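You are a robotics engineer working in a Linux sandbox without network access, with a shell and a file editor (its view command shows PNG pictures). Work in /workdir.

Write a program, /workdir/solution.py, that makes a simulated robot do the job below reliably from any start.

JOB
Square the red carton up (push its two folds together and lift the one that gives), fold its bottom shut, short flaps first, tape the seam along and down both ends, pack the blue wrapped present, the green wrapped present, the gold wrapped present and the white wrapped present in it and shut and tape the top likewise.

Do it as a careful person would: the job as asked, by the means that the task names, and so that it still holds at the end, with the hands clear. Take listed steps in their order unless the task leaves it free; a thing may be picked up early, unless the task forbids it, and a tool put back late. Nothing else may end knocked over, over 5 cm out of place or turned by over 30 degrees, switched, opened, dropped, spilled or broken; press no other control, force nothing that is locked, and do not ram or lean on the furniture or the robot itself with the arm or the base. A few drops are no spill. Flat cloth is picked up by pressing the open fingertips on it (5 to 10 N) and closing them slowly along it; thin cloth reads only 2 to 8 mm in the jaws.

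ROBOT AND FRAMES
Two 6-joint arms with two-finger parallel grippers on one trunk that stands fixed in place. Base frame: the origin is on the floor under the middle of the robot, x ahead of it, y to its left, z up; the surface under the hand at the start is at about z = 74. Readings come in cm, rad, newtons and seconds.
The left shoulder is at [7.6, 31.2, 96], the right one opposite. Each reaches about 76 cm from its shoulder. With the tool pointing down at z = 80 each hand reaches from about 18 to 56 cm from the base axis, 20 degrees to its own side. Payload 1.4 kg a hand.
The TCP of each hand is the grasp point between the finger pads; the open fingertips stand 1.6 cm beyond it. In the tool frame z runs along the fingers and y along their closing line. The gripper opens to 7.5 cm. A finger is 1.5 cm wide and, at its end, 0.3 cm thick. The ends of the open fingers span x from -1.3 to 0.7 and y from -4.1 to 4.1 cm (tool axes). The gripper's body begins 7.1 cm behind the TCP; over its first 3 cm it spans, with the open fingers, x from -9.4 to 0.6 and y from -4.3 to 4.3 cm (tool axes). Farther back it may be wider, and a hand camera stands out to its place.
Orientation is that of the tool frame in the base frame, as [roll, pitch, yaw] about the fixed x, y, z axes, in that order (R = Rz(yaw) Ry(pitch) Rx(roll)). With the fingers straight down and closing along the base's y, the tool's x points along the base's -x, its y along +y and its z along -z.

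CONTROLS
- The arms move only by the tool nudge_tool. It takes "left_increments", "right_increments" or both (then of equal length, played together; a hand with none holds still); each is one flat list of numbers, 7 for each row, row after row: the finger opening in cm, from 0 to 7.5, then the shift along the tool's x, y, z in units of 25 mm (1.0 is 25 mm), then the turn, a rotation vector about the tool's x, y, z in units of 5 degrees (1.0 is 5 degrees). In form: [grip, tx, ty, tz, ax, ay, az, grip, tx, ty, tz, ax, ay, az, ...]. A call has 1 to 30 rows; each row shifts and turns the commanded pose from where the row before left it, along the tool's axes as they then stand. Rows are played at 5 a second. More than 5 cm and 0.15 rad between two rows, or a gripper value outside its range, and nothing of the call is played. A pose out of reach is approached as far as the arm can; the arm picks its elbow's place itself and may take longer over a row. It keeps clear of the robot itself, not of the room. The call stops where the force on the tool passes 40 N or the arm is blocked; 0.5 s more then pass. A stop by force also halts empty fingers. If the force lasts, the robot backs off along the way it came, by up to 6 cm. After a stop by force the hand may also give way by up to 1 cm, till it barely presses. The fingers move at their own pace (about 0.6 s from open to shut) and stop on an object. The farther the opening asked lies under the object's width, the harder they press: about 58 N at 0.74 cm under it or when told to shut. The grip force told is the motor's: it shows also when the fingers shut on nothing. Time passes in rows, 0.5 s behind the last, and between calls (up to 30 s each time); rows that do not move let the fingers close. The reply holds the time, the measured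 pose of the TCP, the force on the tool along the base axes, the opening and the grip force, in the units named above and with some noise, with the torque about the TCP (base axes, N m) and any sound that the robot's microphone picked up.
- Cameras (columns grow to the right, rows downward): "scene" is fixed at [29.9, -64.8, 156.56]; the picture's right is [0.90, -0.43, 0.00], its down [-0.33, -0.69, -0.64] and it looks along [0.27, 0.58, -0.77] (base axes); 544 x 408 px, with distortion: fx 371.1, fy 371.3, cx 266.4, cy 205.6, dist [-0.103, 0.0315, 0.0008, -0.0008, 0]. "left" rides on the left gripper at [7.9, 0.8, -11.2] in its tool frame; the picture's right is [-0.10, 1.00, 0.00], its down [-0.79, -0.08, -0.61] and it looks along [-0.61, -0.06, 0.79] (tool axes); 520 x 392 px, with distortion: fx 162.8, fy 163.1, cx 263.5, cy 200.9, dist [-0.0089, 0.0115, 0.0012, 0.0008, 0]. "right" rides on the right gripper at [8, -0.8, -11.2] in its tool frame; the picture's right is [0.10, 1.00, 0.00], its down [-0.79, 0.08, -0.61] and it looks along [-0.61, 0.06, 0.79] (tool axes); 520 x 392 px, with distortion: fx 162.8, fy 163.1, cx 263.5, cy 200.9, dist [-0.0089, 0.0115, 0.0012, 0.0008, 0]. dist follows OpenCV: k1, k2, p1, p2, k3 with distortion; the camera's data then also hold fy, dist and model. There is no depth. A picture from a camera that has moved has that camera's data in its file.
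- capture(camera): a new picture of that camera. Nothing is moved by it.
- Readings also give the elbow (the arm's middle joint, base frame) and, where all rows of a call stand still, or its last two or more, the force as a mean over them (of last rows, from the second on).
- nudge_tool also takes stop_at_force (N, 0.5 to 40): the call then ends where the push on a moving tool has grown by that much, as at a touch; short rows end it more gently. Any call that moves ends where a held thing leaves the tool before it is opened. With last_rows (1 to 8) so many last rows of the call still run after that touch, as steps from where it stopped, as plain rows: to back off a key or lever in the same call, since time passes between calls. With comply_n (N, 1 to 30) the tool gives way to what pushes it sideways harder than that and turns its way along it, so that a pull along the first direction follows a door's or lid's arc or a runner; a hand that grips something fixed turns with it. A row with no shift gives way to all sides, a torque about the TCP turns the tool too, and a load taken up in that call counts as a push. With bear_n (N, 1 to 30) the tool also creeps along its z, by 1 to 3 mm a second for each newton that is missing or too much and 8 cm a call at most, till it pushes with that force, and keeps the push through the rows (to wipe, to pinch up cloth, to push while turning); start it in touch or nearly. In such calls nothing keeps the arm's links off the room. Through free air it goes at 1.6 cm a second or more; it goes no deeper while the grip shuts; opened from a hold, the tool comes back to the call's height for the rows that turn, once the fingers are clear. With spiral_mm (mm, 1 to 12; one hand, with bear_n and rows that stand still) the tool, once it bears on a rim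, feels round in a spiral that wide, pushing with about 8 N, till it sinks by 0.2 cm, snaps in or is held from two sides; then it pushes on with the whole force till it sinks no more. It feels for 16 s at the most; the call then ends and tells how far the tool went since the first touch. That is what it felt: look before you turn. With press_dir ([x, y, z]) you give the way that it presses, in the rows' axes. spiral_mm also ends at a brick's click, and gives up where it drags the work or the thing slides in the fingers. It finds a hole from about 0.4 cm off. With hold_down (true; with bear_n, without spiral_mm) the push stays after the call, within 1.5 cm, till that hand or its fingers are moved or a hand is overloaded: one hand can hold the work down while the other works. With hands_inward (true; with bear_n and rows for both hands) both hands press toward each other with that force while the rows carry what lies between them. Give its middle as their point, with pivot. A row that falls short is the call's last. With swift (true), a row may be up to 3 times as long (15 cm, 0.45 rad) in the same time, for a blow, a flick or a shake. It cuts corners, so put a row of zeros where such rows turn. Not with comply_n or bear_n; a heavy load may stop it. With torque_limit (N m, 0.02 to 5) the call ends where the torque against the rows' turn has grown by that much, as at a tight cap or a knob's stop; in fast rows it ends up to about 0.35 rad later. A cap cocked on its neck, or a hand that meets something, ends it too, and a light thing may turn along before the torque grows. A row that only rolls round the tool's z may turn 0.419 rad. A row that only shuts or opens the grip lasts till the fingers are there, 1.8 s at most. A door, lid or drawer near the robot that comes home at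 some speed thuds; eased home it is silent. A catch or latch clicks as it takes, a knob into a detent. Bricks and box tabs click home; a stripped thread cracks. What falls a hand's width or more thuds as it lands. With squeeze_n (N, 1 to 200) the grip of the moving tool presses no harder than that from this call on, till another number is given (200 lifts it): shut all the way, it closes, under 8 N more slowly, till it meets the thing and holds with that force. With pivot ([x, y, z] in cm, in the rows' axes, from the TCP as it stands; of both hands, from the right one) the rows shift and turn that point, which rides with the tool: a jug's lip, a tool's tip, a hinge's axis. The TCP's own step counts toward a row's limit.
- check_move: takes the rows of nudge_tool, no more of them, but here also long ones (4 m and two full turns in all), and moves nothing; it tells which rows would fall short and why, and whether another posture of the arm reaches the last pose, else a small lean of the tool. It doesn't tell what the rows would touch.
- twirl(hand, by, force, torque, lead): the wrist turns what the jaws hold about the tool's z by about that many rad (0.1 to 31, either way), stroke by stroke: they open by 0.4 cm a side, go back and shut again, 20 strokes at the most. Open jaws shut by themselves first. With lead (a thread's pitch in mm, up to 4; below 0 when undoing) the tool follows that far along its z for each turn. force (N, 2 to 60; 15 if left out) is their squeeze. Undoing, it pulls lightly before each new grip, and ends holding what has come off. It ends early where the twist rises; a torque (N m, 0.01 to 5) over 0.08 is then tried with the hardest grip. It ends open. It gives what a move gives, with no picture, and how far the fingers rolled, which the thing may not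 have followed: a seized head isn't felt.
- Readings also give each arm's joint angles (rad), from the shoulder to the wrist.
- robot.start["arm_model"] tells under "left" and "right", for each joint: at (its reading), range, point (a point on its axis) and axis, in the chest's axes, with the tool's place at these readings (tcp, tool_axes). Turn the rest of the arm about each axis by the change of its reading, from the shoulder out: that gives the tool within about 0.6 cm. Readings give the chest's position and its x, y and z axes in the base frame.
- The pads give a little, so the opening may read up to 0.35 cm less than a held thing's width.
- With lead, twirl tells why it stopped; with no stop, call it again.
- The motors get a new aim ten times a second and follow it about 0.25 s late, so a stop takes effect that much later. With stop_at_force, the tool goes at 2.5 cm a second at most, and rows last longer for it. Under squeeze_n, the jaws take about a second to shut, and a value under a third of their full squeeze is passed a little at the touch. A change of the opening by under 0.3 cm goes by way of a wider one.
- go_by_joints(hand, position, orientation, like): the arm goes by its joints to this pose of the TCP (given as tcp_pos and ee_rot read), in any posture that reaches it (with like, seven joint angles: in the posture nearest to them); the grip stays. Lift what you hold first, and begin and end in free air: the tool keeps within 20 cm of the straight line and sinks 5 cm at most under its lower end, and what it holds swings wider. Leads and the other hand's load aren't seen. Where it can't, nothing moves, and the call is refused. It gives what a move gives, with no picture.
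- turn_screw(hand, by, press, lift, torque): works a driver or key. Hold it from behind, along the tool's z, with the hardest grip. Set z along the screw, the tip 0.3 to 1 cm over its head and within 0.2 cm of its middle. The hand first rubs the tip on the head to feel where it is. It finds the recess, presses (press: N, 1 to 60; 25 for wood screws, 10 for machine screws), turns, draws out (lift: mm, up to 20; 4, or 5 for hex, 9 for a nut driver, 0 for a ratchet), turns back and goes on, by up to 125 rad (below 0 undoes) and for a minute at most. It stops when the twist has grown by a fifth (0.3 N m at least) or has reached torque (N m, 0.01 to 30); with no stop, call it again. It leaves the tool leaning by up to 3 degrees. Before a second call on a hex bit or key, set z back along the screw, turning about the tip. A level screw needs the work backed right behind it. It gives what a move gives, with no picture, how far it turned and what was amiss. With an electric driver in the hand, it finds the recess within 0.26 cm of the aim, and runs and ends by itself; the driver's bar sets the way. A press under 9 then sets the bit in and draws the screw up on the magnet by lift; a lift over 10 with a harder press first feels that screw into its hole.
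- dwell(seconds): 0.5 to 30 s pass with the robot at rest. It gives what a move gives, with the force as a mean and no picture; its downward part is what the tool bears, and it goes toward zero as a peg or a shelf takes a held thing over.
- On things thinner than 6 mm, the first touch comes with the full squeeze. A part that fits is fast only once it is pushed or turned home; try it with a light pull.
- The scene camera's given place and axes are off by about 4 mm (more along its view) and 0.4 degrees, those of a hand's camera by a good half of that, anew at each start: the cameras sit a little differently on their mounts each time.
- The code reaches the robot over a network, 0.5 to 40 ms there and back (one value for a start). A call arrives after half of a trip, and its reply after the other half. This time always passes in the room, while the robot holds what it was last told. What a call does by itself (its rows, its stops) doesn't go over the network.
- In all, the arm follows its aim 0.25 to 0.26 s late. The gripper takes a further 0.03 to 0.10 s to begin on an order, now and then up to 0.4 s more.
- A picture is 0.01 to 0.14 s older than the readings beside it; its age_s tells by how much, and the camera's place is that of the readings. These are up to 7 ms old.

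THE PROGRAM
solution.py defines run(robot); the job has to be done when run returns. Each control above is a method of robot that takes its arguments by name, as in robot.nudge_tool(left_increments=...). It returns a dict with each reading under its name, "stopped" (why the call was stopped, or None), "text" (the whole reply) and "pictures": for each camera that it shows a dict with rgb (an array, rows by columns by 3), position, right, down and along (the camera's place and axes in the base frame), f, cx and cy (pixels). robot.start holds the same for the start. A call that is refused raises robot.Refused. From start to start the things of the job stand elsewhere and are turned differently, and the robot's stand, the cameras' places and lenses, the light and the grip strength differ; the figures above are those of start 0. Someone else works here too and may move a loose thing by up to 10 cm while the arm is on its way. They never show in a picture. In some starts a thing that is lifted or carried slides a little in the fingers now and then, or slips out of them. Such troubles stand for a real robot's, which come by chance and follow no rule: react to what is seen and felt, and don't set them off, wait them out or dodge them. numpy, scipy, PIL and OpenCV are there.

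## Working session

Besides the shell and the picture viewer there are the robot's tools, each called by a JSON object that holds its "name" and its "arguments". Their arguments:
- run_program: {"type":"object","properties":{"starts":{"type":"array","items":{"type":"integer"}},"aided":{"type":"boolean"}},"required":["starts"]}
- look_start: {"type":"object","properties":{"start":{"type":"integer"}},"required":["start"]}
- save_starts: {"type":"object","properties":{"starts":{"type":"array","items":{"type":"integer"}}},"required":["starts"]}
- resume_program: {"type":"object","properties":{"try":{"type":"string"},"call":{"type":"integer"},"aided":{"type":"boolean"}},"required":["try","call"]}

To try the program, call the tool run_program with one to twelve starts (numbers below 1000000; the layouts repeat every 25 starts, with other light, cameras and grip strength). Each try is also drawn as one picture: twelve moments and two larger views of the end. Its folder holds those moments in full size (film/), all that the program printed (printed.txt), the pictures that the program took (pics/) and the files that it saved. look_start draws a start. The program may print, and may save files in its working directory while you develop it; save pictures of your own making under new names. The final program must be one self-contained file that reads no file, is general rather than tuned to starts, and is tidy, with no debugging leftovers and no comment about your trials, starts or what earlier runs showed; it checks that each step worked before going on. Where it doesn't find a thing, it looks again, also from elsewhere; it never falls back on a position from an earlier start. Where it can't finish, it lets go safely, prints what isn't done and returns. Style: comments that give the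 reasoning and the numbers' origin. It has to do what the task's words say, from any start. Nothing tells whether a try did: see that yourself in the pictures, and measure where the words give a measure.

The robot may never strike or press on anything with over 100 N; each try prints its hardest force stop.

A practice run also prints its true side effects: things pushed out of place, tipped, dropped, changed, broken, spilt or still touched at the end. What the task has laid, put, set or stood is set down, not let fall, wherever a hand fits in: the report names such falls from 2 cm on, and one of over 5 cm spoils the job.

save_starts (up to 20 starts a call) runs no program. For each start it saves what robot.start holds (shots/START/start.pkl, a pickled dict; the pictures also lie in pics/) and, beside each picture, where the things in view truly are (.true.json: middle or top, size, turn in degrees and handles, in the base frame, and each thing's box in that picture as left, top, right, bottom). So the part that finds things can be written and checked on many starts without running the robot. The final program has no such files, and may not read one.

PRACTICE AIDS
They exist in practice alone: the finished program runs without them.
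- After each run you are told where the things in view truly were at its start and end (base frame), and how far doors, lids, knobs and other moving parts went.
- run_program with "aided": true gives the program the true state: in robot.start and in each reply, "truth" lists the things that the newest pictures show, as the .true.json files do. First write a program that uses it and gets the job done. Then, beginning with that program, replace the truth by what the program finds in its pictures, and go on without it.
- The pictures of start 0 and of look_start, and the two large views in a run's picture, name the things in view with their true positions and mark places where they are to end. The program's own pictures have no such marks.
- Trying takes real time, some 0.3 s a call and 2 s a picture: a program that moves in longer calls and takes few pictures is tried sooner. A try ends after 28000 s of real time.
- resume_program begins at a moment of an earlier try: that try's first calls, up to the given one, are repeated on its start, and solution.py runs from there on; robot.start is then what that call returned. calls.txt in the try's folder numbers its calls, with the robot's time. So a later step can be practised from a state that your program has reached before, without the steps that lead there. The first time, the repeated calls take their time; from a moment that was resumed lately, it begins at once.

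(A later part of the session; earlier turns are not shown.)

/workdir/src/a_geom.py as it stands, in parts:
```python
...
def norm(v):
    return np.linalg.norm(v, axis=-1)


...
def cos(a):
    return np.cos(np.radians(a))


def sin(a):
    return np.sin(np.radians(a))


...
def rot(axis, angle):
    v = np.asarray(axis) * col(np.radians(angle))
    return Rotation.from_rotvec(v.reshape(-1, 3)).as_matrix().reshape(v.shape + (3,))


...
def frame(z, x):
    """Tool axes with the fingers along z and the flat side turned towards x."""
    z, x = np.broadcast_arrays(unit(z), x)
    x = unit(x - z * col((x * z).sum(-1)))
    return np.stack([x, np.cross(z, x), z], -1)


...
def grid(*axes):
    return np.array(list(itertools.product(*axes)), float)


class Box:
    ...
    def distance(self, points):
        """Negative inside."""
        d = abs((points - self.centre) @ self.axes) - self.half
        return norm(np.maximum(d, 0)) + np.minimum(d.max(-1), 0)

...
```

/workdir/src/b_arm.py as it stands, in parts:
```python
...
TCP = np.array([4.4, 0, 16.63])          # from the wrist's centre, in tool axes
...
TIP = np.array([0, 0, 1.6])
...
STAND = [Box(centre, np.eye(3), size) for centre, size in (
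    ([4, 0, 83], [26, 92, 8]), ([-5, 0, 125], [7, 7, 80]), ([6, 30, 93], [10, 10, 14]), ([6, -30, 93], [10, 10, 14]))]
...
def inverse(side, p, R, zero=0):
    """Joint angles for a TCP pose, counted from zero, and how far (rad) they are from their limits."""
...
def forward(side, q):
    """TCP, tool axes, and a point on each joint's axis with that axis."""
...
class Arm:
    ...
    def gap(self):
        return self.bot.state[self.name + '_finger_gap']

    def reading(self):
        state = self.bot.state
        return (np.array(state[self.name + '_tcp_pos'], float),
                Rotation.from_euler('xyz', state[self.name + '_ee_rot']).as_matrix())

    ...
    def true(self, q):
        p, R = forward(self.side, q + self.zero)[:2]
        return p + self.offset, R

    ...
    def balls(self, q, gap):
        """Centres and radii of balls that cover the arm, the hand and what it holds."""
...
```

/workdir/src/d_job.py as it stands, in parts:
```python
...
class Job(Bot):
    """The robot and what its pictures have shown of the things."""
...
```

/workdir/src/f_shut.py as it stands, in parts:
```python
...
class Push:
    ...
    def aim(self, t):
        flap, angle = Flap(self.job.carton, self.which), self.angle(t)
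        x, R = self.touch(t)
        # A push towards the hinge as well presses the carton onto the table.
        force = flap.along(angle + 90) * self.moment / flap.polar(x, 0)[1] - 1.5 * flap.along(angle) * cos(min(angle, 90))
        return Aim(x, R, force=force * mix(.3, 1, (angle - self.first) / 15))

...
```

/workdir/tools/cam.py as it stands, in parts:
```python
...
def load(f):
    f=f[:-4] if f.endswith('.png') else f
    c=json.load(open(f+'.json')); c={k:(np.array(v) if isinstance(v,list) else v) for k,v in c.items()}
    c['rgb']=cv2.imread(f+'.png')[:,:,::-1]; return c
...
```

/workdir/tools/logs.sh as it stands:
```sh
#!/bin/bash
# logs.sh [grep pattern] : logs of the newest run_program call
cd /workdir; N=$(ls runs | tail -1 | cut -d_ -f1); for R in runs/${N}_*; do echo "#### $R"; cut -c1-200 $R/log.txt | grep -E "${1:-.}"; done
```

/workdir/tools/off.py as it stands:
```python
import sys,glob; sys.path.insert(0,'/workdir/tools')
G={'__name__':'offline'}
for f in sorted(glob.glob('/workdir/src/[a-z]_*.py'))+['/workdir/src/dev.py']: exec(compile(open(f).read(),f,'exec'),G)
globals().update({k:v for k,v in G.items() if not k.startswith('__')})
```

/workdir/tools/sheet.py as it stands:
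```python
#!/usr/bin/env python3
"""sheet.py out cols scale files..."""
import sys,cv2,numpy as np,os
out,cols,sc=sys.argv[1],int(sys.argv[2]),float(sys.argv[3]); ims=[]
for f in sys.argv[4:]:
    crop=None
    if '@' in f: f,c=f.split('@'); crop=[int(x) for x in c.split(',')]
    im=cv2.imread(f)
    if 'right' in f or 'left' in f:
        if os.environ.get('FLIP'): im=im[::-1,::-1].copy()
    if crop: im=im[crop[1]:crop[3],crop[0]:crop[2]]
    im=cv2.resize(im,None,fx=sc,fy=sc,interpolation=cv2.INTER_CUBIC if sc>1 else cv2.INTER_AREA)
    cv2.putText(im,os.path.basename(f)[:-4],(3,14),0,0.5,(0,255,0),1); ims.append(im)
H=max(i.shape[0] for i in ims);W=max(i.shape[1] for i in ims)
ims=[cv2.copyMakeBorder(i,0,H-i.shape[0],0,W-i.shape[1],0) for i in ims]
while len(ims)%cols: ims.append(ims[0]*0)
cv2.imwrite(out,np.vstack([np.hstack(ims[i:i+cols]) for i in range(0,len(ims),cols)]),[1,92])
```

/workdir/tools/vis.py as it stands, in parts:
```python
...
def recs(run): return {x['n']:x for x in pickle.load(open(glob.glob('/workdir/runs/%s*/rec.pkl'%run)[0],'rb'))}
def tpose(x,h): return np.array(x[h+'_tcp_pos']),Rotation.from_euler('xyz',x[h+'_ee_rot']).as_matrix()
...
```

```bash
cd /workdir; tools/logs.sh | grep -v '^      '
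```

```text
#### runs/051_start112
== survey 0 t0
5 see 42.2,-16.9,74.6/-147 r2 f0,0,0,0 q0.86 l 0.4,-0.5,0.4,-2.6,-0.9,1.6 r -0.1,-0.6,0.2,-2.8,0.6,1.3 T -/33 r2  
5 see 43.1,-16.4,74.6/33 r2 f0,0,0,0 q0.91 l 0.9,-0.5,0.7,-1.5,-2.7,0.4 r 0.3,-0.5,-0.4,-2.1,-0.5,1.8 T -/33 r2  
   pick hover right 1.00 [66.]
8 see 43.1,-16.4,74.6/33 r2 f0,0,0,0 q0.80 r 0.2,-0.3,-0.4,-1.8,-0.1,1.7 T -/33 r2  
   pick hover left 1.00 [66.]
11 see 43.1,-16.4,74.6/33 r2 f0,0,0,0 q0.86 l 0.8,-0.7,0.4,-1.3,-2.5,0.5 T 42.7,-16.4,74.7/33 r2  
   pick hover left 1.00 [66.]
14 see 43.1,-16.4,74.6/33 r2 f0,0,0,0 q0.84 l 0.9,-0.5,0.5,-0.8,-2.8,0.3 T 42.7,-16.4,74.7/33 r2  
   pick hover left 1.00 [66.]
17 see 43.1,-16.5,74.6/33 r2 f0,0,0,0 q0.82 l 0.8,-0.6,0.4,-1.4,-2.8,0.5 T 42.7,-16.4,74.7/33 r2  
== square 17 t20
25 see 35.4,-19.9,74.6/-11 r2 f0,0,0,0 q0.78 l 0.4,-0.8,0.6,-1.7,-2.0,0.6 r 0.4,-0.4,0.0,-2.5,-1.3,0.8 T 34.8,-19.7,74.7/-11 r2  
34 see 31.6,-24.5,74.6/-57 r2 f0,0,0,0 q0.90 l 0.2,-0.8,0.4,-1.9,-2.2,0.4 r 0.3,-0.4,-0.0,-2.3,-0.3,0.9 T -/- r2  
42 see 36.3,-20.8,74.6/-89 r2 f0,0,0,0 q0.88 l 0.4,-0.7,0.5,-1.7,-2.4,0.5 r 0.3,-0.4,-0.0,-2.2,-0.6,0.9 T 35.6,-20.7,74.7/-89 r2  
   pick square left 0.91 [2.   0.15]
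   pick square right 0.91 [-2.    0.15]
47 see 36.3,-20.8,74.6/-89 r2 f0,0,0,0 q0.85 l 0.6,-0.5,0.2,-0.8,-2.8,0.3 r 0.2,-0.5,-0.8,-1.6,-2.0,2.1 T 35.6,-20.7,74.7/-89 r2  
   pick square left 0.91 [2.   0.15]
   pick square right 0.91 [-2.    0.15]
52 see 36.3,-20.8,74.6/-89 r2 f0,0,0,0 q0.83 l 0.6,-0.4,0.2,-0.8,-2.8,0.4 r 0.1,-0.5,-0.8,-1.5,-2.1,2.1 T 35.6,-20.7,74.7/-89 r2  
73 see 36.2,-11.2,82.3/-91 r92 f0,0,0,0 q0.80 l 0.8,-0.6,0.3,-1.5,-3.2,0.5 r 0.4,-0.6,-0.2,-2.1,-0.9,1.5 T 35.6,-11.2,82.3/-91 r92  
== turn1 73 t129
   pick turn_over left 0.71 [30. 45. 15.  1.]
   pick turn_over right 0.65 [20. 35. 45. -1.]
79 see 36.4,-11.6,82.3/-91 r92 f0,0,0,0 q0.77 l -0.1,-0.2,1.3,-2.2,-2.3,0.4 r 0.1,0.1,-0.5,-2.2,-2.0,0.1 T 35.6,-11.2,82.3/-91 r92  
87 see 42.7,-9.6,87.0/-97 r93 f0,0,0,0 q0.66 l 0.1,-0.2,-0.1,-0.1,-2.8,-0.3 r -0.2,0.0,-0.5,-0.8,-2.3,2.0 T 41.9,-9.4,87.1/-97 r93  4s
== swivel 87 t159
   pick swivel right 1.00 [ 0. 40. -1. -1.  1.]
91 see 42.5,-9.3,87.0/-97 r93 f4,-1,-0,1 q0.66 r 0.9,-0.2,-0.3,-1.0,-3.1,1.1 T 41.9,-9.4,87.1/-97 r93  
99 see 43.7,-18.3,87.0/-8 r90 f0,1,2,1 q0.61 r 0.4,-0.4,0.1,-2.2,-1.2,0.9 T 43.0,-18.1,87.1/173 r90  
== shut 99 t187
   pick __init__ right 0.28 [80. 30. 70.]
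   pick __init__ left 0.75 [ 0. 20. 50.]
104 see 43.6,-18.2,87.0/-8 r91 f2,1,0,-1 q0.73 r 0.7,-0.3,-0.4,-1.8,-2.8,0.4 l -0.4,-0.7,0.5,-3.0,-0.9,0.1 T 43.0,-18.1,87.1/173 r90  
106 T 42.7,-18.1,87.1/172 r88 lb4
107 T 42.7,-18.1,87.1/172 r88 lb20 rb17
108 T 42.6,-18.2,87.1/172 r89 lb29 rb36
109 T 42.6,-18.1,87.1/172 r89 lb32 rb63
110 T 42.6,-18.1,87.1/172 r89 lb35 rb64
111 T 42.5,-18.1,87.1/172 r89 lb53 rb63
112 T 42.5,-18.1,87.1/172 r89 lb64 rb74
113 T 42.5,-18.1,87.1/173 r89 lb64 rb86
114 T 42.5,-18.1,87.1/173 r89 lb94 rb109
115 T 42.5,-18.0,87.1/173 r89 lb117 rb123
   !! 117 ['left hand out of reach, approached as far as the arm can: row 2 (row 2: the arm would meet the other arm; shor']
   pick lock_short_flaps right 0.84 [88. 54.]
122 see 42.5,-18.1,87.0/-8 r88 f-0,73,0,73 q0.53 l -0.4,-0.5,0.6,-3.1,-0.9,0.3 r 0.8,-0.3,-0.2,-1.5,-2.5,1.4 T 42.0,-17.9,87.1/173 r88 lb60 rb63 2s
124 pressed 1.3,-0.2,0.9 T 42.0,-17.9,87.1/173 r88 lb88 rb90
127 pinch 20 -0.0,0.2,0.4 -1.3,-0.3,0.4 T 41.9,-18.0,87.1/173 r88 fb18 lb89 rb90
128 pinch 30 -0.2,0.0,0.5 -1.9,-0.2,0.1 T 41.9,-18.1,87.1/173 r88 fb28 lb89 rb90
129 pinch 77 -0.1,-0.5,0.5 -2.0,-0.0,-0.9 T 42.0,-18.1,87.2/172 r88 fb75 lb89 rb91
   pick __init__ right 1.00 [70. 20. 35.]
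135 see 42.6,-18.2,87.0/-8 r88 f1,88,77,88 q0.83 r 0.5,-0.3,-0.4,-2.5,-2.2,0.4 T 42.0,-18.1,87.1/172 r88 fb78 lb89 rb88 
137 T 42.0,-18.1,87.1/172 r88 fb79 lb89 rb89
138 T 42.0,-18.1,87.2/172 r88 bb12 fb80 lb90 rb89
139 T 42.1,-17.6,87.1/173 r88 bb24 fb80 ft4 lb90 rb89
140 T 42.1,-17.6,87.1/173 r88 bb46 fb80 ft4 lb90 rb89
141 T 42.1,-17.7,87.1/173 r88 bb70 fb80 ft3 lb90 rb89
142 T 42.1,-17.6,87.1/173 r88 bb71 fb81 ft4 lb90 rb89
143 T 42.1,-17.6,87.1/173 r88 bb71 fb81 ft4 lb90 rb89
144 T 42.1,-17.6,87.1/173 r88 bb71 fb81 ft4 lb90 rb89
TROUBLE a flap does not fold
#### runs/051_start113
== survey 0 t0
5 see 47.3,-22.0,74.6/-84 r2 f0,0,0,0 q0.78 l -0.9,-0.3,-0.4,-1.3,2.7,-1.0 r -0.2,0.0,-0.6,-0.2,1.2,2.4 T 47.6,-21.4,74.7/-84 r2  
   pick hover right 1.00 [66.]
8 see 46.9,-21.8,74.6/-84 r2 f0,0,0,0 q0.69 r -0.3,0.2,-0.8,0.3,1.6,2.5 T 47.6,-21.4,74.7/-84 r2  
   pick hover left 1.00 [66.]
11 see 47.2,-22.3,74.6/-83 r2 f0,0,0,0 q0.72 l -0.8,-0.1,-0.6,-1.2,2.9,-0.9 T 47.6,-21.4,74.7/-84 r2  
   pick hover left 1.00 [66.]
14 see 47.4,-22.4,74.6/-83 r2 f0,0,0,0 q0.69 l -0.8,-0.4,-0.5,-2.2,2.5,-1.2 T 47.6,-21.4,74.7/-84 r2  
== square 14 t16
22 see 44.8,-23.5,74.6/-101 r2 f0,0,0,0 q0.76 l -0.7,0.4,-0.9,0.0,2.9,-1.9 r -0.6,-0.1,-0.7,-0.9,1.8,2.2 T 45.5,-22.9,74.7/-102 r2  
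   pick square left 0.91 [0.   0.15]
   pick square right 0.91 [0.   0.15]
27 see 44.8,-23.5,74.6/-102 r2 f0,0,0,0 q0.72 l -0.7,0.4,-0.2,-2.1,2.2,-1.3 r -0.4,-0.1,-0.6,0.7,-1.2,1.8 T 45.5,-22.9,74.7/-102 r2  
   pick square left 0.91 [0.   0.15]
   pick square right 0.91 [0.   0.15]
32 see 44.8,-23.5,74.6/-102 r2 f0,0,0,0 q0.74 l -0.6,0.5,-0.3,-2.2,2.2,-1.2 r -0.4,-0.1,-0.6,0.8,-1.4,1.9 T 45.5,-22.9,74.7/-102 r2  
53 see 47.1,-14.7,82.3/-99 r92 f0,0,0,0 q0.72 l -0.6,-0.1,-0.5,-1.3,2.9,-1.6 r -0.2,-0.4,-0.7,-0.4,0.9,2.4 T 47.5,-14.1,82.3/-99 r92  6s
== turn1 53 t88
   pick turn_over left 0.99 [30. 45. 15.  1.]
   pick turn_over right 0.78 [20. 35. 45. -1.]
58 see 46.8,-15.0,82.3/-99 r93 f0,0,0,0 q0.65 l -0.8,0.0,-0.7,0.1,1.4,-3.0 r -0.6,-0.2,-0.4,-0.7,-1.0,0.5 T 47.5,-14.1,82.3/-99 r92  
66 see 42.7,-10.0,87.0/-96 r91 f0,0,0,0 q0.72 l 0.0,0.2,0.3,-3.4,1.2,0.7 r -0.5,-0.2,-0.1,1.1,-0.9,1.3 T 43.5,-9.3,87.1/-96 r91  
== swivel 66 t124
   pick swivel right 1.00 [ 0. 30. -1. -1.  1.]
71 see 42.9,-9.5,87.0/-97 r92 f4,-0,-0,0 q0.73 r -0.1,-0.6,-0.6,-0.6,-0.1,2.1 T 43.5,-9.3,87.1/-96 r91  
79 see 43.8,-18.7,87.0/-10 r92 f-0,-0,4,0 q0.64 r -0.2,-0.8,-0.7,-2.2,1.6,2.2 T 44.5,-18.4,87.1/171 r90  2s
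== shut 79 t148
   pick __init__ right 0.11 [80. 30. 50.]
   pick __init__ left 0.68 [ 0. 20. 50.]
84 see 43.9,-18.9,87.0/-10 r91 f1,1,1,-1 q0.78 r -0.2,-0.4,-0.7,-0.5,-0.8,1.2 l -0.1,0.3,-1.6,2.8,2.7,-2.3 T 44.5,-18.4,87.1/171 r90  
86 T 44.2,-18.4,87.1/171 r89 lb4
87 T 44.2,-18.6,87.1/171 r89 lb21 rb16
88 T 44.2,-18.6,87.1/171 r88 lb31 rb35
89 T 44.2,-18.6,87.1/171 r88 lb36 rb63
90 T 44.2,-18.6,87.1/171 r89 lb50 rb64
91 T 44.1,-18.6,87.1/171 r89 lb78 rb78
92 T 44.1,-18.6,87.1/171 r89 lb102 rb108
93 T 44.2,-18.6,87.1/171 r89 bb3 lb115 rb123
   pick lock_short_flaps right 0.84 [88. 54.]
99 see 43.2,-18.7,87.0/-9 r89 f0,73,-1,73 q0.57 l -0.0,-0.0,-1.3,2.9,1.8,-2.8 r -0.4,-0.3,-0.5,-0.1,0.0,1.8 T 44.2,-18.4,87.1/172 r88 lb59 rb63 
101 pressed -0.6,0.0,0.1 T 44.2,-18.4,87.1/172 r88 lb77 rb96
104 pinch 20 -0.2,-0.3,0.0 -2.1,0.1,-0.5 T 44.5,-18.9,87.2/171 r91 fb18 lb78 rb97
105 pinch 30 -0.2,-0.4,0.3 -3.6,0.0,-0.1 T 44.5,-19.2,87.2/170 r92 fb25 lb78 rb97
106 pinch 77 -0.0,-0.4,0.0 -2.5,0.1,-0.9 T 45.1,-18.5,87.2/173 r92 fb75 lb88 rb97
   pick __init__ right 1.00 [70. 20. 35.]
112 see 44.3,-18.9,87.0/-8 r92 f-1,88,77,88 q0.76 r -0.5,-0.1,-0.5,-0.3,-0.6,0.6 T 45.2,-18.5,87.2/172 r92 fb78 lb88 rb89 
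114 T 45.2,-18.6,87.2/172 r92 fb79 lb89 rb90
115 T 45.2,-18.6,87.1/172 r92 bb11 fb79 lb89 rb90
116 T 45.6,-17.4,87.1/174 r92 bb16 fb80 ft6 lb89 rb90
117 T 45.6,-17.4,87.1/174 r92 bb35 fb80 ft7 lb89 rb90
118 T 45.5,-17.6,87.1/174 r92 bb65 fb79 ft5 lb89 rb90
119 T 45.5,-17.7,87.1/174 r92 bb90 fb79 ft5 lb90 rb90
127 see 44.8,-18.8,87.0/-5 r90 f45,88,56,88 q0.68 l 0.2,0.1,-1.1,2.7,2.9,-1.7 r -0.6,-0.1,-0.6,-0.4,-0.5,1.0 T 45.7,-18.2,87.1/174 r- bb44 fb45 lb87 rb87 
== end 127 t219
```

```bash
cd /workdir && cat > /tmp/t4.py <<'E'
import sys; sys.path.insert(0,'/workdir/tools')
from vis import *
for run,ns in (('051_start112',(115,116,117,142)),('050',(105,106)),('051_start113',(93,94,119))):
    R=recs(run)
    for n in ns:
        x=R[n]
        class P: start=x
        j=Job(P()); B=[a.balls(inverse(a.side,*a.reading())[0],a.gap()) for a in (j.left,j.right)]
        d=norm(B[0][0][:,None]-B[1][0])-B[0][1][:,None]-B[1][1]; k=np.unravel_index(d.argmin(),d.shape)
        print(run,n,'%.1f'%d.min(),k,B[0][0][k[0]],B[1][0][k[1]],'stand',[round(min((b.distance(c)-r).min() for b in STAND),1) for c,r in B],[l[:330] for l in x['text'].split('\n') if 'reach' in l])
E
python3 /tmp/t4.py; ls runs/051_start112/pics | tail -3; tools/sheet.py view/a.jpg 2 1.2 $(ls runs/051_start112/pics/*.png | tail -1) runs/051_start112/film/$(ls runs/051_start112/film | tail -1)
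```

```text
051_start112 115 3.8 (np.int64(19), np.int64(25)) [ 31.76 -20.38 108.37] [ 36.73 -22.95 118.8 ] stand [np.float64(5.4), np.float64(6.2)] []
051_start112 116 3.0 (np.int64(19), np.int64(21)) [ 26.83 -19.47 113.52] [ 20.5  -28.64 119.22] stand [np.float64(5.7), np.float64(6.4)] []
051_start112 117 2.9 (np.int64(19), np.int64(21)) [ 26.63 -18.04 117.38] [ 20.5  -28.63 119.22] stand [np.float64(5.8), np.float64(6.4)] ['left hand out of reach, approached as far as the arm can: row 2 (row 2: the arm would meet the other arm; short by 1.7 cm and 0.052 rad)']
051_start112 142 7.5 (np.int64(8), np.int64(10)) [ 27.76 -21.5   95.33] [ 35.83 -26.13 100.7 ] stand [np.float64(3.0), np.float64(7.3)] []
050 105 2.9 (np.int64(19), np.int64(21)) [ 28.18 -20.69 112.53] [ 21.07 -28.54 118.9 ] stand [np.float64(5.6), np.float64(6.4)] []
050 106 1.4 (np.int64(19), np.int64(21)) [ 28.18 -20.45 116.41] [ 21.25 -28.53 118.8 ] stand [np.float64(5.6), np.float64(6.4)] ['left hand out of reach, approached as far as the arm can: row 2 (row 2: the arm would meet the other arm; short by 2.9 cm and 0.0 rad)', 'right hand out of reach, approached as far as the arm can: row 2 (row 2: the arm would meet the other arm; short by 1.0 cm and 0.0 rad)']
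051_start113 93 3.1 (np.int64(19), np.int64(25)) [ 30.68 -21.51 109.75] [ 34.26 -27.43 118.42] stand [np.float64(5.5), np.float64(6.4)] []
051_start113 94 3.2 (np.int64(19), np.int64(21)) [ 25.51 -20.07 114.89] [ 18.93 -29.61 120.03] stand [np.float64(5.8), np.float64(6.5)] []
051_start113 119 6.8 (np.int64(19), np.int64(22)) [ 16.95 -21.8  101.25] [  9.79 -30.26 111.74] stand [np.float64(2.9), np.float64(7.2)] []
157_right.png
167_scene.json
167_scene.png
```

View /workdir/view/a.jpg

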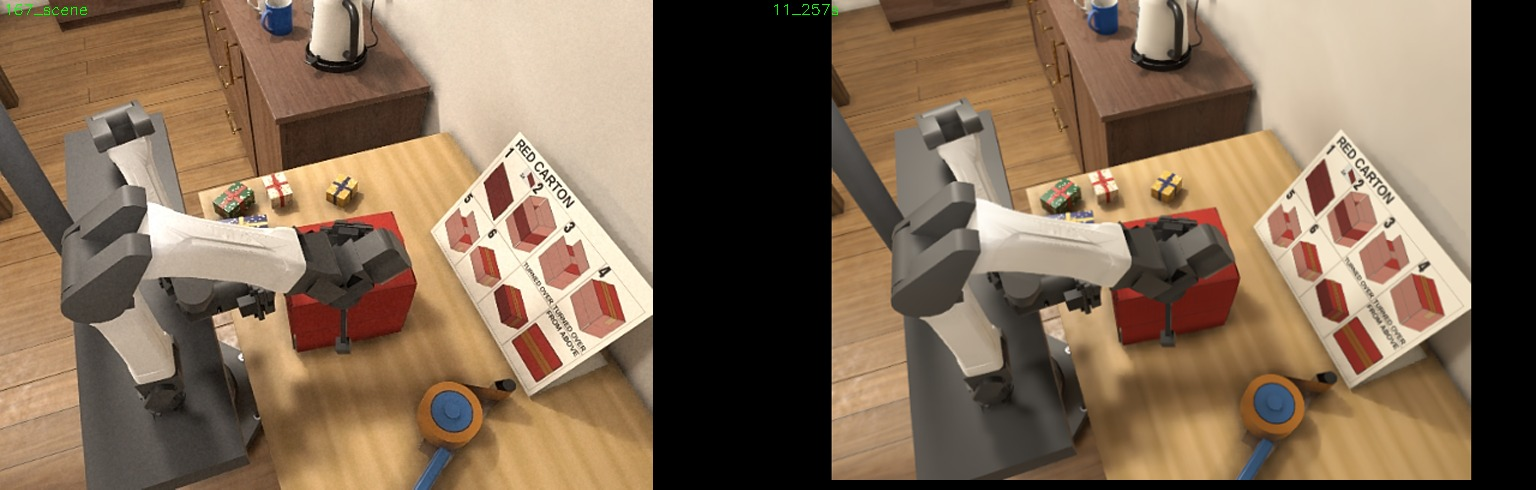

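```bash
cd /workdir && cat > /tmp/t5.py <<'E'
import sys; sys.path.insert(0,'/workdir/tools')
from vis import *
for run in ('051_start112','051_start113'):
    R=recs(run); seen=set()
    for h,side in (('left',1),('right',-1)):
        out=[]
        for n,x in R.items():
            if x['what']!='capture' or x['kw']['camera']!='scene': continue
            a=x['job']['arms'][h]
            if norm(a['force'])>0: continue
            q=inverse(side,*tpose(x,h))[0]; qc=inverse(side,*a['command'])[0]
            m=n
            while m>1 and norm(inverse(side,*tpose(R[m],h))[0]-q)<.02: m-=1
            if m in seen: continue
            seen.add(m); dq=q-inverse(side,*tpose(R[m],h))[0]
            out.append(np.r_[np.degrees(qc-q),np.degrees(dq)])
        out=np.array(out); lag,dq=out[:,:6],out[:,6:]
        print(run,h,len(out))
        for j in range(6):
            p,m=lag[dq[:,j]>3,j],lag[dq[:,j]<-3,j]; print('  j%d'%j,'+',p.round(2),'-',m.round(2))
E
python3 /tmp/t5.py
```

```text
051_start112 left 14
  j0 + [0.24 0.14 0.11 0.67 0.46 0.71 0.12 0.11] - [-0.25  0.08  0.13]
  j1 + [-0.16  0.32  0.25  0.05  0.5 ] - [-0.23 -0.34 -0.36 -0.32 -0.52  0.14  0.13 -0.08]
  j2 + [ 0.4   0.34  0.04  0.23  0.25 -0.45 -0.02] - [-0.26  0.1  -0.28 -0.93 -0.2  -0.72]
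  j3 + [ 0.61 -0.32  0.16] - [-0.47 -0.22 -0.23  0.26  0.1  -0.39 -0.74 -0.06  0.38]
  j4 + [ 0.37  0.41  0.53  0.52 -0.11  0.22] - [-0.16]
  j5 + [ 0.29  0.07  0.34  0.14  0.27 -0.52] - [-0.33  0.17  0.55  0.13]
051_start112 right 9
  j0 + [-0.15  0.22] - [-0.11 -0.29 -0.3  -0.25  0.25]
  j1 + [ 0.42  0.34  0.17 -0.26] - [-0.22 -0.51  0.05 -0.07]
  j2 + [0.11 0.08 0.64 0.33] - [-0.4  -0.11 -0.3  -0.42]
  j3 + [ 0.26  0.35  0.5  -0.44] - [-0.17  0.19 -0.22  0.05 -0.23]
  j4 + [ 0.26 -0.08  0.01] - [-0.56 -0.62 -0.35  0.39]
  j5 + [0.08 0.12 0.45] - [-0.44 -0.32 -0.19  0.01  0.3 ]
051_start113 left 13
  j0 + [ 0.01  0.1  -0.06 -0.2  -0.28  0.09] - [-0.01 -0.11 -0.29 -0.18]
  j1 + [0.44 0.12 0.84 0.06 0.46 0.55] - [-0.29 -0.42  0.01  0.16  0.27]
  j2 + [ 0.39 -0.13  0.15 -0.49 -0.31] - [-0.08 -0.46  0.27 -1.23  0.09 -0.75  0.05]
  j3 + [0.07 1.02 0.02 0.8  0.47 0.6 ] - [-0.18 -0.37  0.06  0.9   0.72]
  j4 + [ 0.08  0.25  0.14 -0.15 -0.15  0.08] - [-0.41 -0.45]
  j5 + [0.24 0.05 0.12 0.41 0.44] - [-0.08 -0.41 -0.09 -0.43  0.21]
051_start113 right 11
  j0 + [-0.19  0.07 -0.12] - [-0.45 -0.2  -0.16 -0.27 -0.04 -0.37]
  j1 + [0.32 0.32 0.19 0.04 0.29] - [-0.24 -0.38 -0.54 -0.52 -0.12]
  j2 + [0.25 0.28 0.24 0.65 0.62] - [-0.26 -0.02  0.08  0.05 -0.06]
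  j3 + [ 0.15  0.33 -0.01 -0.04  0.06] - [-0.13 -0.94  0.15 -0.69]
  j4 + [-0.08 -0.11  0.03] - [-0.43 -0.11 -0.31 -0.45  0.1  -0.7 ]
  j5 + [0.07 0.89] - [-0.42 -0.28 -0.3   0.05 -0.02  0.36 -0.55]
```

```bash
cd /workdir && grep -h -m2 -E "ready|at " runs/035*/log.txt | cut -c1-200; cat > tools/spots.py <<'E'
import sys; sys.path.insert(0,'/workdir/tools')
from vis import *
x=recs('050')[100]
class P: start=x
j=Job(P()); L,Rr=j.left,j.right
GUNB=np.array([(-4,0,0,2),(0,0,0,2),(4,0,0,2),(12.4,2.45,0,5.7),(19,-1.5,0,2),(23.4,-3.3,0,1.25)])
def gun(beta=30,uu=4):
    R=frame(-Z*cos(beta)+X*sin(beta),-X); Gt=R.T; o=R.T@(-uu*X+.3*Z); return Gt,o+Gt@[23.4,-3.3,0],np.c_[o+GUNB[:,:3]@Gt.T,GUNB[:,3]]
def att(g,Gt): u=X*cos(g)-Z*sin(g); v=X*sin(g)+Z*cos(g); return np.column_stack([u,v,np.cross(u,v)])@Gt.T
def ev(arm,S,h,x,R,at=TIP,gap=0,held=None):
    arm.held=np.zeros((0,4)) if held is None else held
    F=rot(Z,S[:,2]); Rw=F@R; p=np.c_[S[:,:2],np.full(len(S),h)]+F@np.array(x,float)-Rw@at
    q,m=inverse(arm.side,p,Rw); c,r=arm.balls(q,gap); free=c[...,2]-74
    for b in STAND: free=np.minimum(free,b.distance(c))
    w=p-Rw@TCP-[6,30*arm.side,0]
    return np.minimum(np.minimum(m/.25,(free-r).min(-1)/2),(norm(w[:,:2])-8)/6),c,r,q
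def pair(a,b): return ((norm(a[1][:,:,None]-b[1][:,None])-a[2][:,None]-b[2]).min((1,2))-2)/2
def families(S,h,beta=30):
    Gt,at,held=gun(beta); out={}
    T=[ev(Rr,S,h,(s,0,z),att(g,Gt),at,2,held) for s,z,g in ((14.5,-4,72),(12.5,0,62),(6,1.25,60),(-2,1.25,52),(-9,1.25,45),(-12.6,-1.5,42),(-12.6,-6,42),(-12.6,-6,66),(-15,-4.5,66))]
    out['gunfar']=np.min([t[0] for t in T[:3]],0); out['gunnear']=np.min([t[0] for t in T[3:]],0)
    ridge=ev(L,S,h,(-6,0,.3),aim(-30,53),gap=5); side=ev(L,S,h,(-2,6,.3),aim(-45,56))
    out['ridge']=np.min([ridge[0],ev(L,S,h,(-6,0,7),aim(-30,46),gap=7.5)[0],pair(ridge,T[1])],0); out['side']=np.min([side[0],pair(side,T[5]),pair(side,T[7])],0)
    A=[ev(Rr,S,h,x,aim(80,d)) for x,d in (((13,1.5,10),28),((12.5,1.5,6.3),28),((5.7,1.5,0),56),((6.6,1.5,-3.5),68))]
    B=[ev(L,S,h,x,aim(0,d),gap=7.5) for x,d in (((-13.7,0,6.3),20),((-11.7,0,6.3),20),((-5.7,0,0),41),((-6.6,0,-3.5),50))]
    out['far']=np.min([a[0] for a in A],0); out['near']=np.min([a[0] for a in B],0); out['pair']=np.min([pair(a,b) for a,b in zip(A,B)],0)
    lock=ev(Rr,S,h,(0,-.8,-.7),aim(85,54),gap=7.5)
    B=[ev(L,S,h,(-8.6-b,8.17-5.9*sin(a),5.9*cos(a)),rot(X,a)@aim(0,12),gap=2) for a,b in ((0,6),(0,0),(77,0),(45,6))]
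    out['pinch']=np.min([a[0] for a in B]+[lock[0]]+[pair(lock,b) for b in B[:3]],0)
    out['long']=np.min([ev(a,S,h,(0,a.side*l,z),aim(-a.side*70,d))[0] for a in (L,Rr) for l,z,d in ((10.5,6.6,20),(2.8,.5,35))],0)
    return out
if __name__=='__main__':
  xs,ys=np.arange(39,55,3),np.arange(-28,3,4)
  for h in (92.15,84.4):
    print('h',h,'cols y',ys)
    rows={x:'' for x in xs}; yaws=(-45,-35,-25,-15,-5)
    for yaw in yaws:
        S=grid(xs,ys,[yaw]); o=families(S,h); K=list(o); M=np.array([o[k] for k in K]); code=dict(gunfar='G',gunnear='g',ridge='r',side='s',far='F',near='N',pair='p',pinch='i',long='l')
        for i,x in enumerate(xs):
            rows[x]+=' | '+' '.join('%s%s'%(code[K[M[:,k].argmin()]],'-' if M[:,k].min()<0 else min(9,int(10*M[:,k].min()))) for k in range(i*len(ys),(i+1)*len(ys)))
    print('     '+''.join('%-26d'%y for y in yaws))
    for x in xs: print(x,rows[x])
E
python3 tools/spots.py
```

```text
149 ready B 48.6,-11.0,87.1/172/90 bb90 fb90 lb90 rb90
151 aim 13.0 -4.0 g72 at 12.8,0.2,-4.3 F -0.1,-0.6,0.7 B 48.6,-11.0,87.1/172/90 bb90 fb90 rb90
h 92.15 cols y [-28 -24 -20 -16 -12  -8  -4   0]
     -45                       -35                       -25                       -15                       -5                        
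39  | g- g- g- g- g- g- g- g- | g- g- g- g- g- g- g- g- | g- g- g- g- g- g- g- g- | g- g- g- g- g- g- g- g- | i- g- g- g- g- g- g- g-
42  | l- g- g- g- g- g- g- g- | s- g- g- g- g- g- g- g- | s- g- g- g- g- g- g- g- | N- g- g- g- g- g- g- g- | N- p- p- g- s- g- g- g-
45  | l- l- l- l- g- g- g- g- | s- g- g- g- g- g- g- g- | s- s- g- g- g- g- g- g- | N- s- s- g- g- g- g- g- | N- N- s- s- s- g- g- g-
48  | l- l- l- l- l- l- l- l- | l- l- g- g- g- g- g- g- | s- s- g- g- g- g- g- g- | s- s- s- g- g- g- g- g- | N- N- p- p- p- p- g- g-
51  | l- l- l- l- l- l- l- l- | l- l- l- l- l- l- l- l- | s- s- s- g- g- g- g- g- | s- s- p- p- g- g- g- g- | N- N- p- p- p- p- F- F-
54  | l- l- l- l- l- l- l- l- | l- l- l- l- l- l- l- l- | s- s- s- l- g- g- g- F- | s- s- s- p- F- F- F- F- | N- F- F- F- p- F- F- F-
h 84.4 cols y [-28 -24 -20 -16 -12  -8  -4   0]
     -45                       -35                       -25                       -15                       -5                        
39  | g- g- g- g- g- g- g- g- | g- g- g- g- g- g- g- g- | g- g- g- g- g- g- g- g- | i- g- g- g- g- g- g- g- | i- i- g- g- g- g- i- i-
42  | g- g- g- g- g- g- g- g- | g- g- g- g- g- g- g- g- | g- g- g- g- g- g- g- g- | i- g- g- g- g- g- g- g- | p- i- i- i- g- g- i- i-
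45  | l- l- g- g- g- g- g- g- | g- g- g- g- g- g- g- g- | g- g- g- g- g- g- g- g- | i- i- g- g- g- g- g- g- | p- p- i- g- g- g- g- g-
48  | l- l- l- l- l- l- g- g- | l- g- g- g- g- g- g- g- | g- g- g- g- g- g- g- g- | N- g- g- g- g- g- g- g- | N- p- p- g- g- g- g- g-
51  | l- l- l- l- l- l- l- l- | l- l- l- g- g- g- g- g- | s- g- g- g- g- g- g- g- | s- s- g- g- g- g- g- g- | N- N- F- F- p- p- F- F-
54  | l- l- l- l- l- l- l- l- | l- l- l- l- l- l- l- l- | s- s- l- g- g- g- g- g- | s- s- p- p- g- g- g- F- | N- N- F- p- p- F- F- F-
```

```bash
cd /workdir && cat > /tmp/t6.py <<'E'
import sys; sys.path.insert(0,'/workdir/tools')
from spots import *
Gt,at,held=gun(30)
for h in (92.15,84.4):
  for S in ([47.4,-19,-8],[42,-19,-8],[42,-22,10]):
    S=np.array([S]); print(h,S,{k:round(float(v[0]),1) for k,v in families(S,h).items()})
    for s,z,g in ((14.5,-4,72),(-9,1.25,45),(-12.6,-6,42),(-12.6,-6,66),(-15,-4.5,66)):
        sc,c,r,q=ev(Rr,S,h,(s,0,z),att(g,Gt),at,2,held); p,R,pts,_=forward(-1,q[0]); print('   ',s,z,g,np.degrees(q[0]).round(),'wrist',pts[4].round(),'stand %.1f'%min((b.distance(c)-r).min() for b in STAND),'z',R[:,2],'x',R[:,0])
E
python3 /tmp/t6.py
```

```text
92.15 [[ 47.4 -19.   -8. ]] {'gunfar': 0.3, 'gunnear': 0.6, 'ridge': 0.5, 'side': -0.2, 'far': 0.0, 'near': 0.2, 'pair': -0.3, 'pinch': 0.8, 'long': 1.3}
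    14.5 -4 72 [-8. 53. 34. 74. 30. 91.] wrist [ 55. -37. 112.] stand 6.5 z [ 0.27  0.84 -0.48] x [-0.2   0.53  0.82]
    -9 1.25 45 [ -7. -39. 140.  33.  31.  92.] wrist [ 22. -32. 113.] stand 4.3 z [ 0.47  0.81 -0.35] x [-0.54  0.58  0.61]
    -12.6 -6 42 [ -6. -55. 163.  22.  31.  92.] wrist [ 17. -31. 105.] stand 3.3 z [ 0.49  0.81 -0.33] x [-0.57  0.58  0.58]
    -12.6 -6 66 [ -7. -22. 136.  40.  30.  92.] wrist [ 26. -32. 109.] stand 6.2 z [ 0.32  0.83 -0.46] x [-0.28  0.54  0.79]
    -15 -4.5 66 [ -7. -29. 136.  47.  30.  92.] wrist [ 24. -32. 111.] stand 5.4 z [ 0.32  0.83 -0.46] x [-0.28  0.54  0.79]
92.15 [[ 42 -19  -8]] {'gunfar': 1.8, 'gunnear': -0.3, 'ridge': 1.4, 'side': -0.2, 'far': 1.8, 'near': 1.0, 'pair': 0.6, 'pinch': 0.4, 'long': 1.3}
    14.5 -4 72 [-9. 35. 66. 62. 30. 89.] wrist [ 50. -37. 112.] stand 6.3 z [ 0.27  0.84 -0.48] x [-0.2   0.53  0.82]
    -9 1.25 45 [-10. -52. 142.  48.  29.  87.] wrist [ 16. -32. 113.] stand 3.3 z [ 0.47  0.81 -0.35] x [-0.54  0.58  0.61]
    -12.6 -6 42 [-12. -74. 162.  49.  27.  84.] wrist [ 12. -31. 105.] stand 0.7 z [ 0.49  0.81 -0.33] x [-0.57  0.58  0.58]
    -12.6 -6 66 [-10. -35. 142.  51.  29.  87.] wrist [ 21. -32. 109.] stand 4.7 z [ 0.32  0.83 -0.46] x [-0.28  0.54  0.79]
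    -15 -4.5 66 [-10. -41. 141.  59.  29.  87.] wrist [ 18. -32. 111.] stand 4.1 z [ 0.32  0.83 -0.46] x [-0.28  0.54  0.79]
92.15 [[ 42 -22  10]] {'gunfar': -1.9, 'gunnear': -1.8, 'ridge': -1.1, 'side': -0.2, 'far': -1.5, 'near': -3.4, 'pair': -0.5, 'pinch': -6.6, 'long': -1.6}
    14.5 -4 72 [ -7.  65.  14. 115.  29.  55.] wrist [ 53. -36. 111.] stand 7.0 z [ 0.    0.88 -0.48] x [-0.35  0.45  0.82]
    -9 1.25 45 [-38.  -3. 118. 114.  33. -13.] wrist [ 22. -42. 113.] stand 7.3 z [ 0.2   0.91 -0.35] x [-0.69  0.39  0.61]
    -12.6 -6 42 [-49.   1. 137. 102.  40. -27.] wrist [ 17. -43. 105.] stand 2.3 z [ 0.22  0.92 -0.33] x [-0.72  0.38  0.58]
    -12.6 -6 66 [-30.   4. 117. 100.  37.  15.] wrist [ 26. -41. 109.] stand 7.3 z [ 0.05  0.89 -0.46] x [-0.43  0.43  0.79]
    -15 -4.5 66 [-34.  -0. 119. 107.  40.  10.] wrist [ 23. -42. 111.] stand 7.3 z [ 0.05  0.89 -0.46] x [-0.43  0.43  0.79]
84.4 [[ 47.4 -19.   -8. ]] {'gunfar': 1.5, 'gunnear': -1.4, 'ridge': 1.5, 'side': -0.2, 'far': 1.3, 'near': -0.3, 'pair': 0.8, 'pinch': -0.8, 'long': 1.3}
    14.5 -4 72 [-8. 50. 58. 53. 30. 91.] wrist [ 55. -37. 104.] stand 6.4 z [ 0.27  0.84 -0.48] x [-0.2   0.53  0.82]
    -9 1.25 45 [ -7. -36. 157.  13.  31.  92.] wrist [ 22. -32. 105.] stand 4.6 z [ 0.47  0.81 -0.35] x [-0.54  0.58  0.61]
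    -12.6 -6 42 [ -6. -40. 179. -10.  31.  92.] wrist [ 17. -31.  97.] stand -2.9 z [ 0.49  0.81 -0.33] x [-0.57  0.58  0.58]
    -12.6 -6 66 [ -7. -14. 150.  19.  30.  92.] wrist [ 26. -32. 102.] stand 6.9 z [ 0.32  0.83 -0.46] x [-0.28  0.54  0.79]
    -15 -4.5 66 [ -7. -23. 152.  26.  30.  92.] wrist [ 24. -32. 103.] stand 6.1 z [ 0.32  0.83 -0.46] x [-0.28  0.54  0.79]
84.4 [[ 42 -19  -8]] {'gunfar': 1.9, 'gunnear': -1.7, 'ridge': 2.6, 'side': -0.2, 'far': 2.0, 'near': -0.9, 'pair': 0.7, 'pinch': -2.2, 'long': 1.3}
    14.5 -4 72 [-9. 36. 81. 45. 30. 89.] wrist [ 50. -37. 104.] stand 6.3 z [ 0.27  0.84 -0.48] x [-0.2   0.53  0.82]
    -9 1.25 45 [-10. -55. 161.  32.  29.  87.] wrist [ 16. -32. 105.] stand 3.2 z [ 0.47  0.81 -0.35] x [-0.54  0.58  0.61]
    -12.6 -6 42 [-12. -82. 180.  39.  27.  84.] wrist [ 12. -31.  97.] stand -3.3 z [ 0.49  0.81 -0.33] x [-0.57  0.58  0.58]
    -12.6 -6 66 [-10. -29. 158.  30.  29.  87.] wrist [ 21. -32. 102.] stand 5.4 z [ 0.32  0.83 -0.46] x [-0.28  0.54  0.79]
    -15 -4.5 66 [-10. -39. 158.  40.  29.  87.] wrist [ 18. -32. 103.] stand 3.8 z [ 0.32  0.83 -0.46] x [-0.28  0.54  0.79]
84.4 [[ 42 -22  10]] {'gunfar': -0.9, 'gunnear': -0.6, 'ridge': 0.0, 'side': -0.2, 'far': -0.2, 'near': -2.5, 'pair': -0.9, 'pinch': -6.7, 'long': -0.9}
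    14.5 -4 72 [ -7.  67.  26. 101.  29.  55.] wrist [ 55. -36. 104.] stand 7.1 z [ 0.    0.88 -0.48] x [-0.35  0.45  0.82]
    -9 1.25 45 [-38.   3. 130.  95.  33. -13.] wrist [ 22. -42. 105.] stand 6.5 z [ 0.2   0.91 -0.35] x [-0.69  0.39  0.61]
    -12.6 -6 42 [-49.  16. 144.  80.  40. -27.] wrist [ 17. -43.  97.] stand -1.3 z [ 0.22  0.92 -0.33] x [-0.72  0.38  0.58]
    -12.6 -6 66 [-30.  11. 128.  82.  37.  15.] wrist [ 26. -41. 102.] stand 7.0 z [ 0.05  0.89 -0.46] x [-0.43  0.43  0.79]
    -15 -4.5 66 [-34.   7. 130.  88.  40.  10.] wrist [ 23. -42. 103.] stand 6.5 z [ 0.05  0.89 -0.46] x [-0.43  0.43  0.79]
```

```bash
cd /workdir && for r in 037 038 039 040; do echo == $r; grep -E "aim|snap|rip" runs/${r}*/log.txt | cut -c1-110 | tail -32 | grep -E "g4[2-9]|g5|g6|snap|rip" | tail -$([ $r = 040 ] && echo 32 || echo 7); done; python3 - <<'E'
import json,glob,numpy as np
for n in range(25):
    T={}
    for f in glob.glob('/workdir/shots/%d/**/*.true.json'%n,recursive=True):
        d=json.load(open(f)); d=d if isinstance(d,list) else d.get('things',d)
        for t in d: T.setdefault(t['name'],t)
    l=T.get('carton leaflet'); g=T.get('blue tape gun')
    print(n,'leaflet',l and (l['centre'][:2],l['yaw']),'gun',g and (g['handles'][0][:2],g['yaw']))
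E
```

```text
== 037
188 aim -11.7 -0.7 g42 at -10.6,-0.3,0.0 F 3.9,-0.3,0.8 B 49.3,-11.3,87.1/174/90 bb90 fb90 rb90
   !! 189 ['heard: rip, snap']
189 aim -10.6 -0.7 g42 at -5.7,-2.0,3.3 F 0.7,0.5,-0.2 B 49.4,-11.3,87.1/174/90 bb90 fb90 rb90
190 aim -5.7 -1.5 g42 at -1.5,-0.8,1.3 F -0.4,-0.4,0.4 B 49.4,-11.3,87.1/174/90 bb90 fb90 rb90
191 aim -1.5 -2.3 g42 at 2.8,-0.3,1.3 F 1.1,0.3,-0.9 B 49.4,-11.3,87.1/174/90 bb90 fb90 rb90
201 aim 30.0 -5.8 g42 at 31.5,1.0,-3.1 F 2.0,0.4,-1.2 B 49.4,-11.3,87.1/174/90 bb90 fb90 rb90
202 aim 31.5 -5.8 g46 at 32.7,0.4,-3.3 F -1.1,-1.0,-1.8 B 49.4,-11.3,87.1/174/90 bb90 fb90 rb90
== 038
206 aim -12.0 -6.7 g58 at -5.6,0.6,1.1 F 3.2,2.9,-8.7 B 49.6,-11.3,87.1/173/90 bb90 fb90 lb90 rb90
207 aim -12.0 -6.7 g62 at -5.4,0.6,1.1 F 3.4,3.5,-9.8 B 49.6,-11.3,87.1/173/90 bb90 fb90 lb90 rb90
   !! 208 ['heard: rip']
208 aim -12.0 -6.7 g66 at -5.4,0.7,1.1 F 4.8,5.5,-11.9 B 49.6,-11.3,87.1/173/90 bb90 fb90 lb90 rb90
209 aim -8.4 -4.5 g66 at -5.9,0.8,1.1 F 4.6,6.9,-12.9 B 49.6,-11.3,87.1/173/90 bb90 fb90 lb90 rb90
210 aim -9.4 5.0 g50 at -8.7,-0.5,8.3 F 5.1,5.1,-8.0 B 49.6,-11.3,87.1/173/90 bb90 fb90 lb90 rb90
   !! 213 ['heard: snap']
== 039
186 aim -12.0 -1.7 g42 at -12.0,-0.1,-1.7 F 3.9,2.2,-1.9 B 48.5,-11.1,87.1/172/90 bb90 fb90 lb90 rb90
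== 040
180 aim -10.0 1.0 g42 at -10.1,0.1,1.1 F 0.7,0.5,-3.2 B 48.5,-11.1,87.1/172/90 bb90 fb90 rb90
181 aim -10.5 1.0 g42 at -10.7,0.0,1.0 F 1.0,0.8,-3.4 B 48.5,-11.1,87.1/172/90 bb90 fb90 rb90
182 aim -11.0 1.0 g42 at -12.7,-0.0,-1.0 F -0.5,-1.3,0.2 B 48.5,-11.1,87.1/172/90 bb90 fb90 rb90
183 aim -12.0 -1.5 g42 at -12.1,-0.4,-1.9 F 2.7,1.5,-1.0 B 48.5,-11.1,87.1/172/90 bb90 fb90 rb90
185 aim -12.1 -1.7 g42 at -12.0,-0.1,-1.9 F 4.0,1.2,-1.0 B 48.5,-11.1,87.1/172/90 bb90 fb90 rb90
186 aim -12.1 -1.7 g42 at -11.9,-0.2,-1.9 F 4.4,1.1,-1.0 B 48.5,-11.1,87.1/172/90 bb90 fb90 rb90
187 aim -12.1 -1.7 g42 at -11.9,-0.1,-1.8 F 5.2,1.7,-1.3 B 48.5,-11.1,87.1/172/90 bb90 fb90 rb90
   !! 188 ['heard: rip']
188 aim -12.1 -1.7 g42 at -11.8,-0.0,-1.9 F 5.0,1.1,-0.8 B 48.5,-11.1,87.1/172/90 bb90 fb90 rb90
189 aim -12.1 -1.7 g42 at -11.8,-0.0,-1.9 F 5.3,1.1,-0.6 B 48.5,-11.1,87.1/172/90 bb90 fb90 rb90
   !! 190 ['heard: rip']
190 aim -12.1 -2.2 g42 at -11.8,-0.0,-2.2 F 6.4,2.0,-2.1 B 48.5,-11.1,87.1/172/90 bb90 fb90 rb90
191 aim -12.1 -2.7 g42 at -11.8,0.0,-2.7 F 5.9,1.6,-1.7 B 48.5,-11.1,87.1/172/90 bb90 fb90 rb90
192 aim -12.1 -3.2 g42 at -11.8,-0.0,-3.2 F 6.6,2.1,-2.2 B 48.5,-11.1,87.1/172/90 bb90 fb90 rb90
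193 aim -12.1 -3.7 g42 at -11.8,0.1,-3.7 F 6.0,1.7,-1.8 B 48.5,-11.1,87.1/172/90 bb90 fb90 rb90
   !! 194 ['heard: rip']
194 aim -12.1 -4.2 g42 at -11.8,0.1,-4.3 F 5.1,0.9,-0.9 B 48.5,-11.1,87.1/172/90 bb90 fb90 rb90
195 aim -12.1 -4.7 g42 at -11.8,0.1,-4.8 F 5.1,1.0,-0.9 B 48.5,-11.1,87.1/172/90 bb90 fb90 rb90
196 aim -12.1 -5.2 g42 at -11.8,0.0,-5.1 F 7.3,3.0,-3.0 B 48.5,-11.1,87.1/172/90 bb90 fb90 rb90
197 aim -12.1 -5.7 g42 at -11.8,-0.1,-5.6 F 8.3,3.6,-3.8 B 48.5,-11.1,87.1/172/90 bb90 fb90 rb90
198 aim -12.1 -6.2 g42 at -11.8,-0.1,-6.0 F 8.8,4.0,-4.3 B 48.5,-11.1,87.1/172/90 bb90 fb90 rb90
199 aim -12.1 -6.2 g46 at -11.9,0.3,-6.4 F 1.4,-0.9,1.4 B 48.5,-11.1,87.1/172/90 bb90 fb90 rb90
   !! 200 ['heard: snap']
200 aim -12.1 -6.2 g50 at -12.0,0.2,-6.2 F 2.5,0.2,0.2 B 48.6,-11.1,87.1/172/90 bb90 fb90 rb90
201 aim -15.0 -4.5 g50 at -15.5,0.1,-5.1 F -0.4,-0.5,1.1 B 48.5,-11.1,87.1/172/90 bb90 fb90 rb90
202 aim -16.0 5.0 g50 at -16.4,0.2,4.6 F -0.4,-0.4,0.6 B 48.5,-11.1,87.1/172/90 bb90 fb90 rb90
0 leaflet None gun None
1 leaflet None gun ([50.1, -58.7], -5.0)
2 leaflet None gun None
3 leaflet None gun None
4 leaflet None gun None
5 leaflet None gun None
6 leaflet None gun None
7 leaflet None gun None
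8 leaflet None gun None
9 leaflet None gun ([42.4, -35.3], -15.0)
10 leaflet None gun None
11 leaflet None gun None
12 leaflet None gun None
13 leaflet None gun None
14 leaflet None gun None
15 leaflet None gun None
16 leaflet None gun None
17 leaflet None gun None
18 leaflet None gun None
19 leaflet None gun None
20 leaflet None gun None
21 leaflet None gun None
22 leaflet None gun None
23 leaflet ([75.8, -12.1], -96.0) gun None
24 leaflet None gun None
```

```bash
cd /workdir && for r in 029 030 031 032 033 034 035 036; do echo == $r; grep -B2 -A1 -E "snap" runs/${r}*/log.txt | cut -c1-100; done; ls runs/051_start112/pics/*.png | head -8; ls runs/040*/pics/*.png; python3 - <<'E'
import cv2,glob,numpy as np
f=sorted(glob.glob('/workdir/runs/051_start112/pics/*_right.png'))
a=cv2.imread(f[2])[::-1,::-1]; b=cv2.imread(sorted(glob.glob('/workdir/runs/051_start113/pics/*_right.png'))[2])[::-1,::-1]
cv2.imwrite('/workdir/view/a.jpg',np.hstack([cv2.resize(x[120:392,100:420],None,fx=2.4,fy=2.4,interpolation=cv2.INTER_CUBIC) for x in (a,b)]))
E
```

```text
== 029
== 030
== 031
== 032
== 033
147 l 42.3,-18.0,94.2 e 0.2,-0.4,0.7 F -1,1,-12 g7.5 | r 59.4,-21.8,92.5 e 0.8,-1.7,-1.5 F -2,0,-0 g
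       11 1.8 55 12.0,-1.0,0.3 [([54.4, -20.2, 106.4], -8.0, 89)]
   !! 148 ['heard: snap', 'stopped in row 10 (left hand): the arm was blocked (hand on something out
148 l 42.0,-17.9,94.0 e -0.3,0.2,-0.2 F -1,1,-12 g7.5 | r 58.3,-23.2,90.4 e 0.7,-3.1,-3.6 F -5,-0,-1
== 034
== 035
== 036
188 aim -12.0 -4.5 g42 at -12.0,-0.1,-4.6 F 4.1,1.6,-1.7 B 48.6,-11.1,87.1/172/90 bb90 fb90 lb90 lw9
190 aim -12.0 -4.5 g46 at -12.0,0.1,-4.8 F 2.1,-0.3,0.7 B 48.6,-11.1,87.1/172/90 bb90 fb90 lb90 lw90
   !! 191 ['heard: snap']
191 aim -12.0 -4.5 g50 at -12.0,0.1,-4.7 F 2.6,-0.0,0.4 B 48.6,-11.1,87.1/172/90 bb90 fb90 lb90 lw90
runs/051_start112/pics/000_left.png
runs/051_start112/pics/000_right.png
runs/051_start112/pics/000_scene.png
runs/051_start112/pics/003_scene.png
runs/051_start112/pics/004_left.png
runs/051_start112/pics/005_right.png
runs/051_start112/pics/007_scene.png
runs/051_start112/pics/008_right.png
runs/040_start21/pics/260_left.png
runs/040_start21/pics/262_right.png
runs/040_start21/pics/263_scene.png
```

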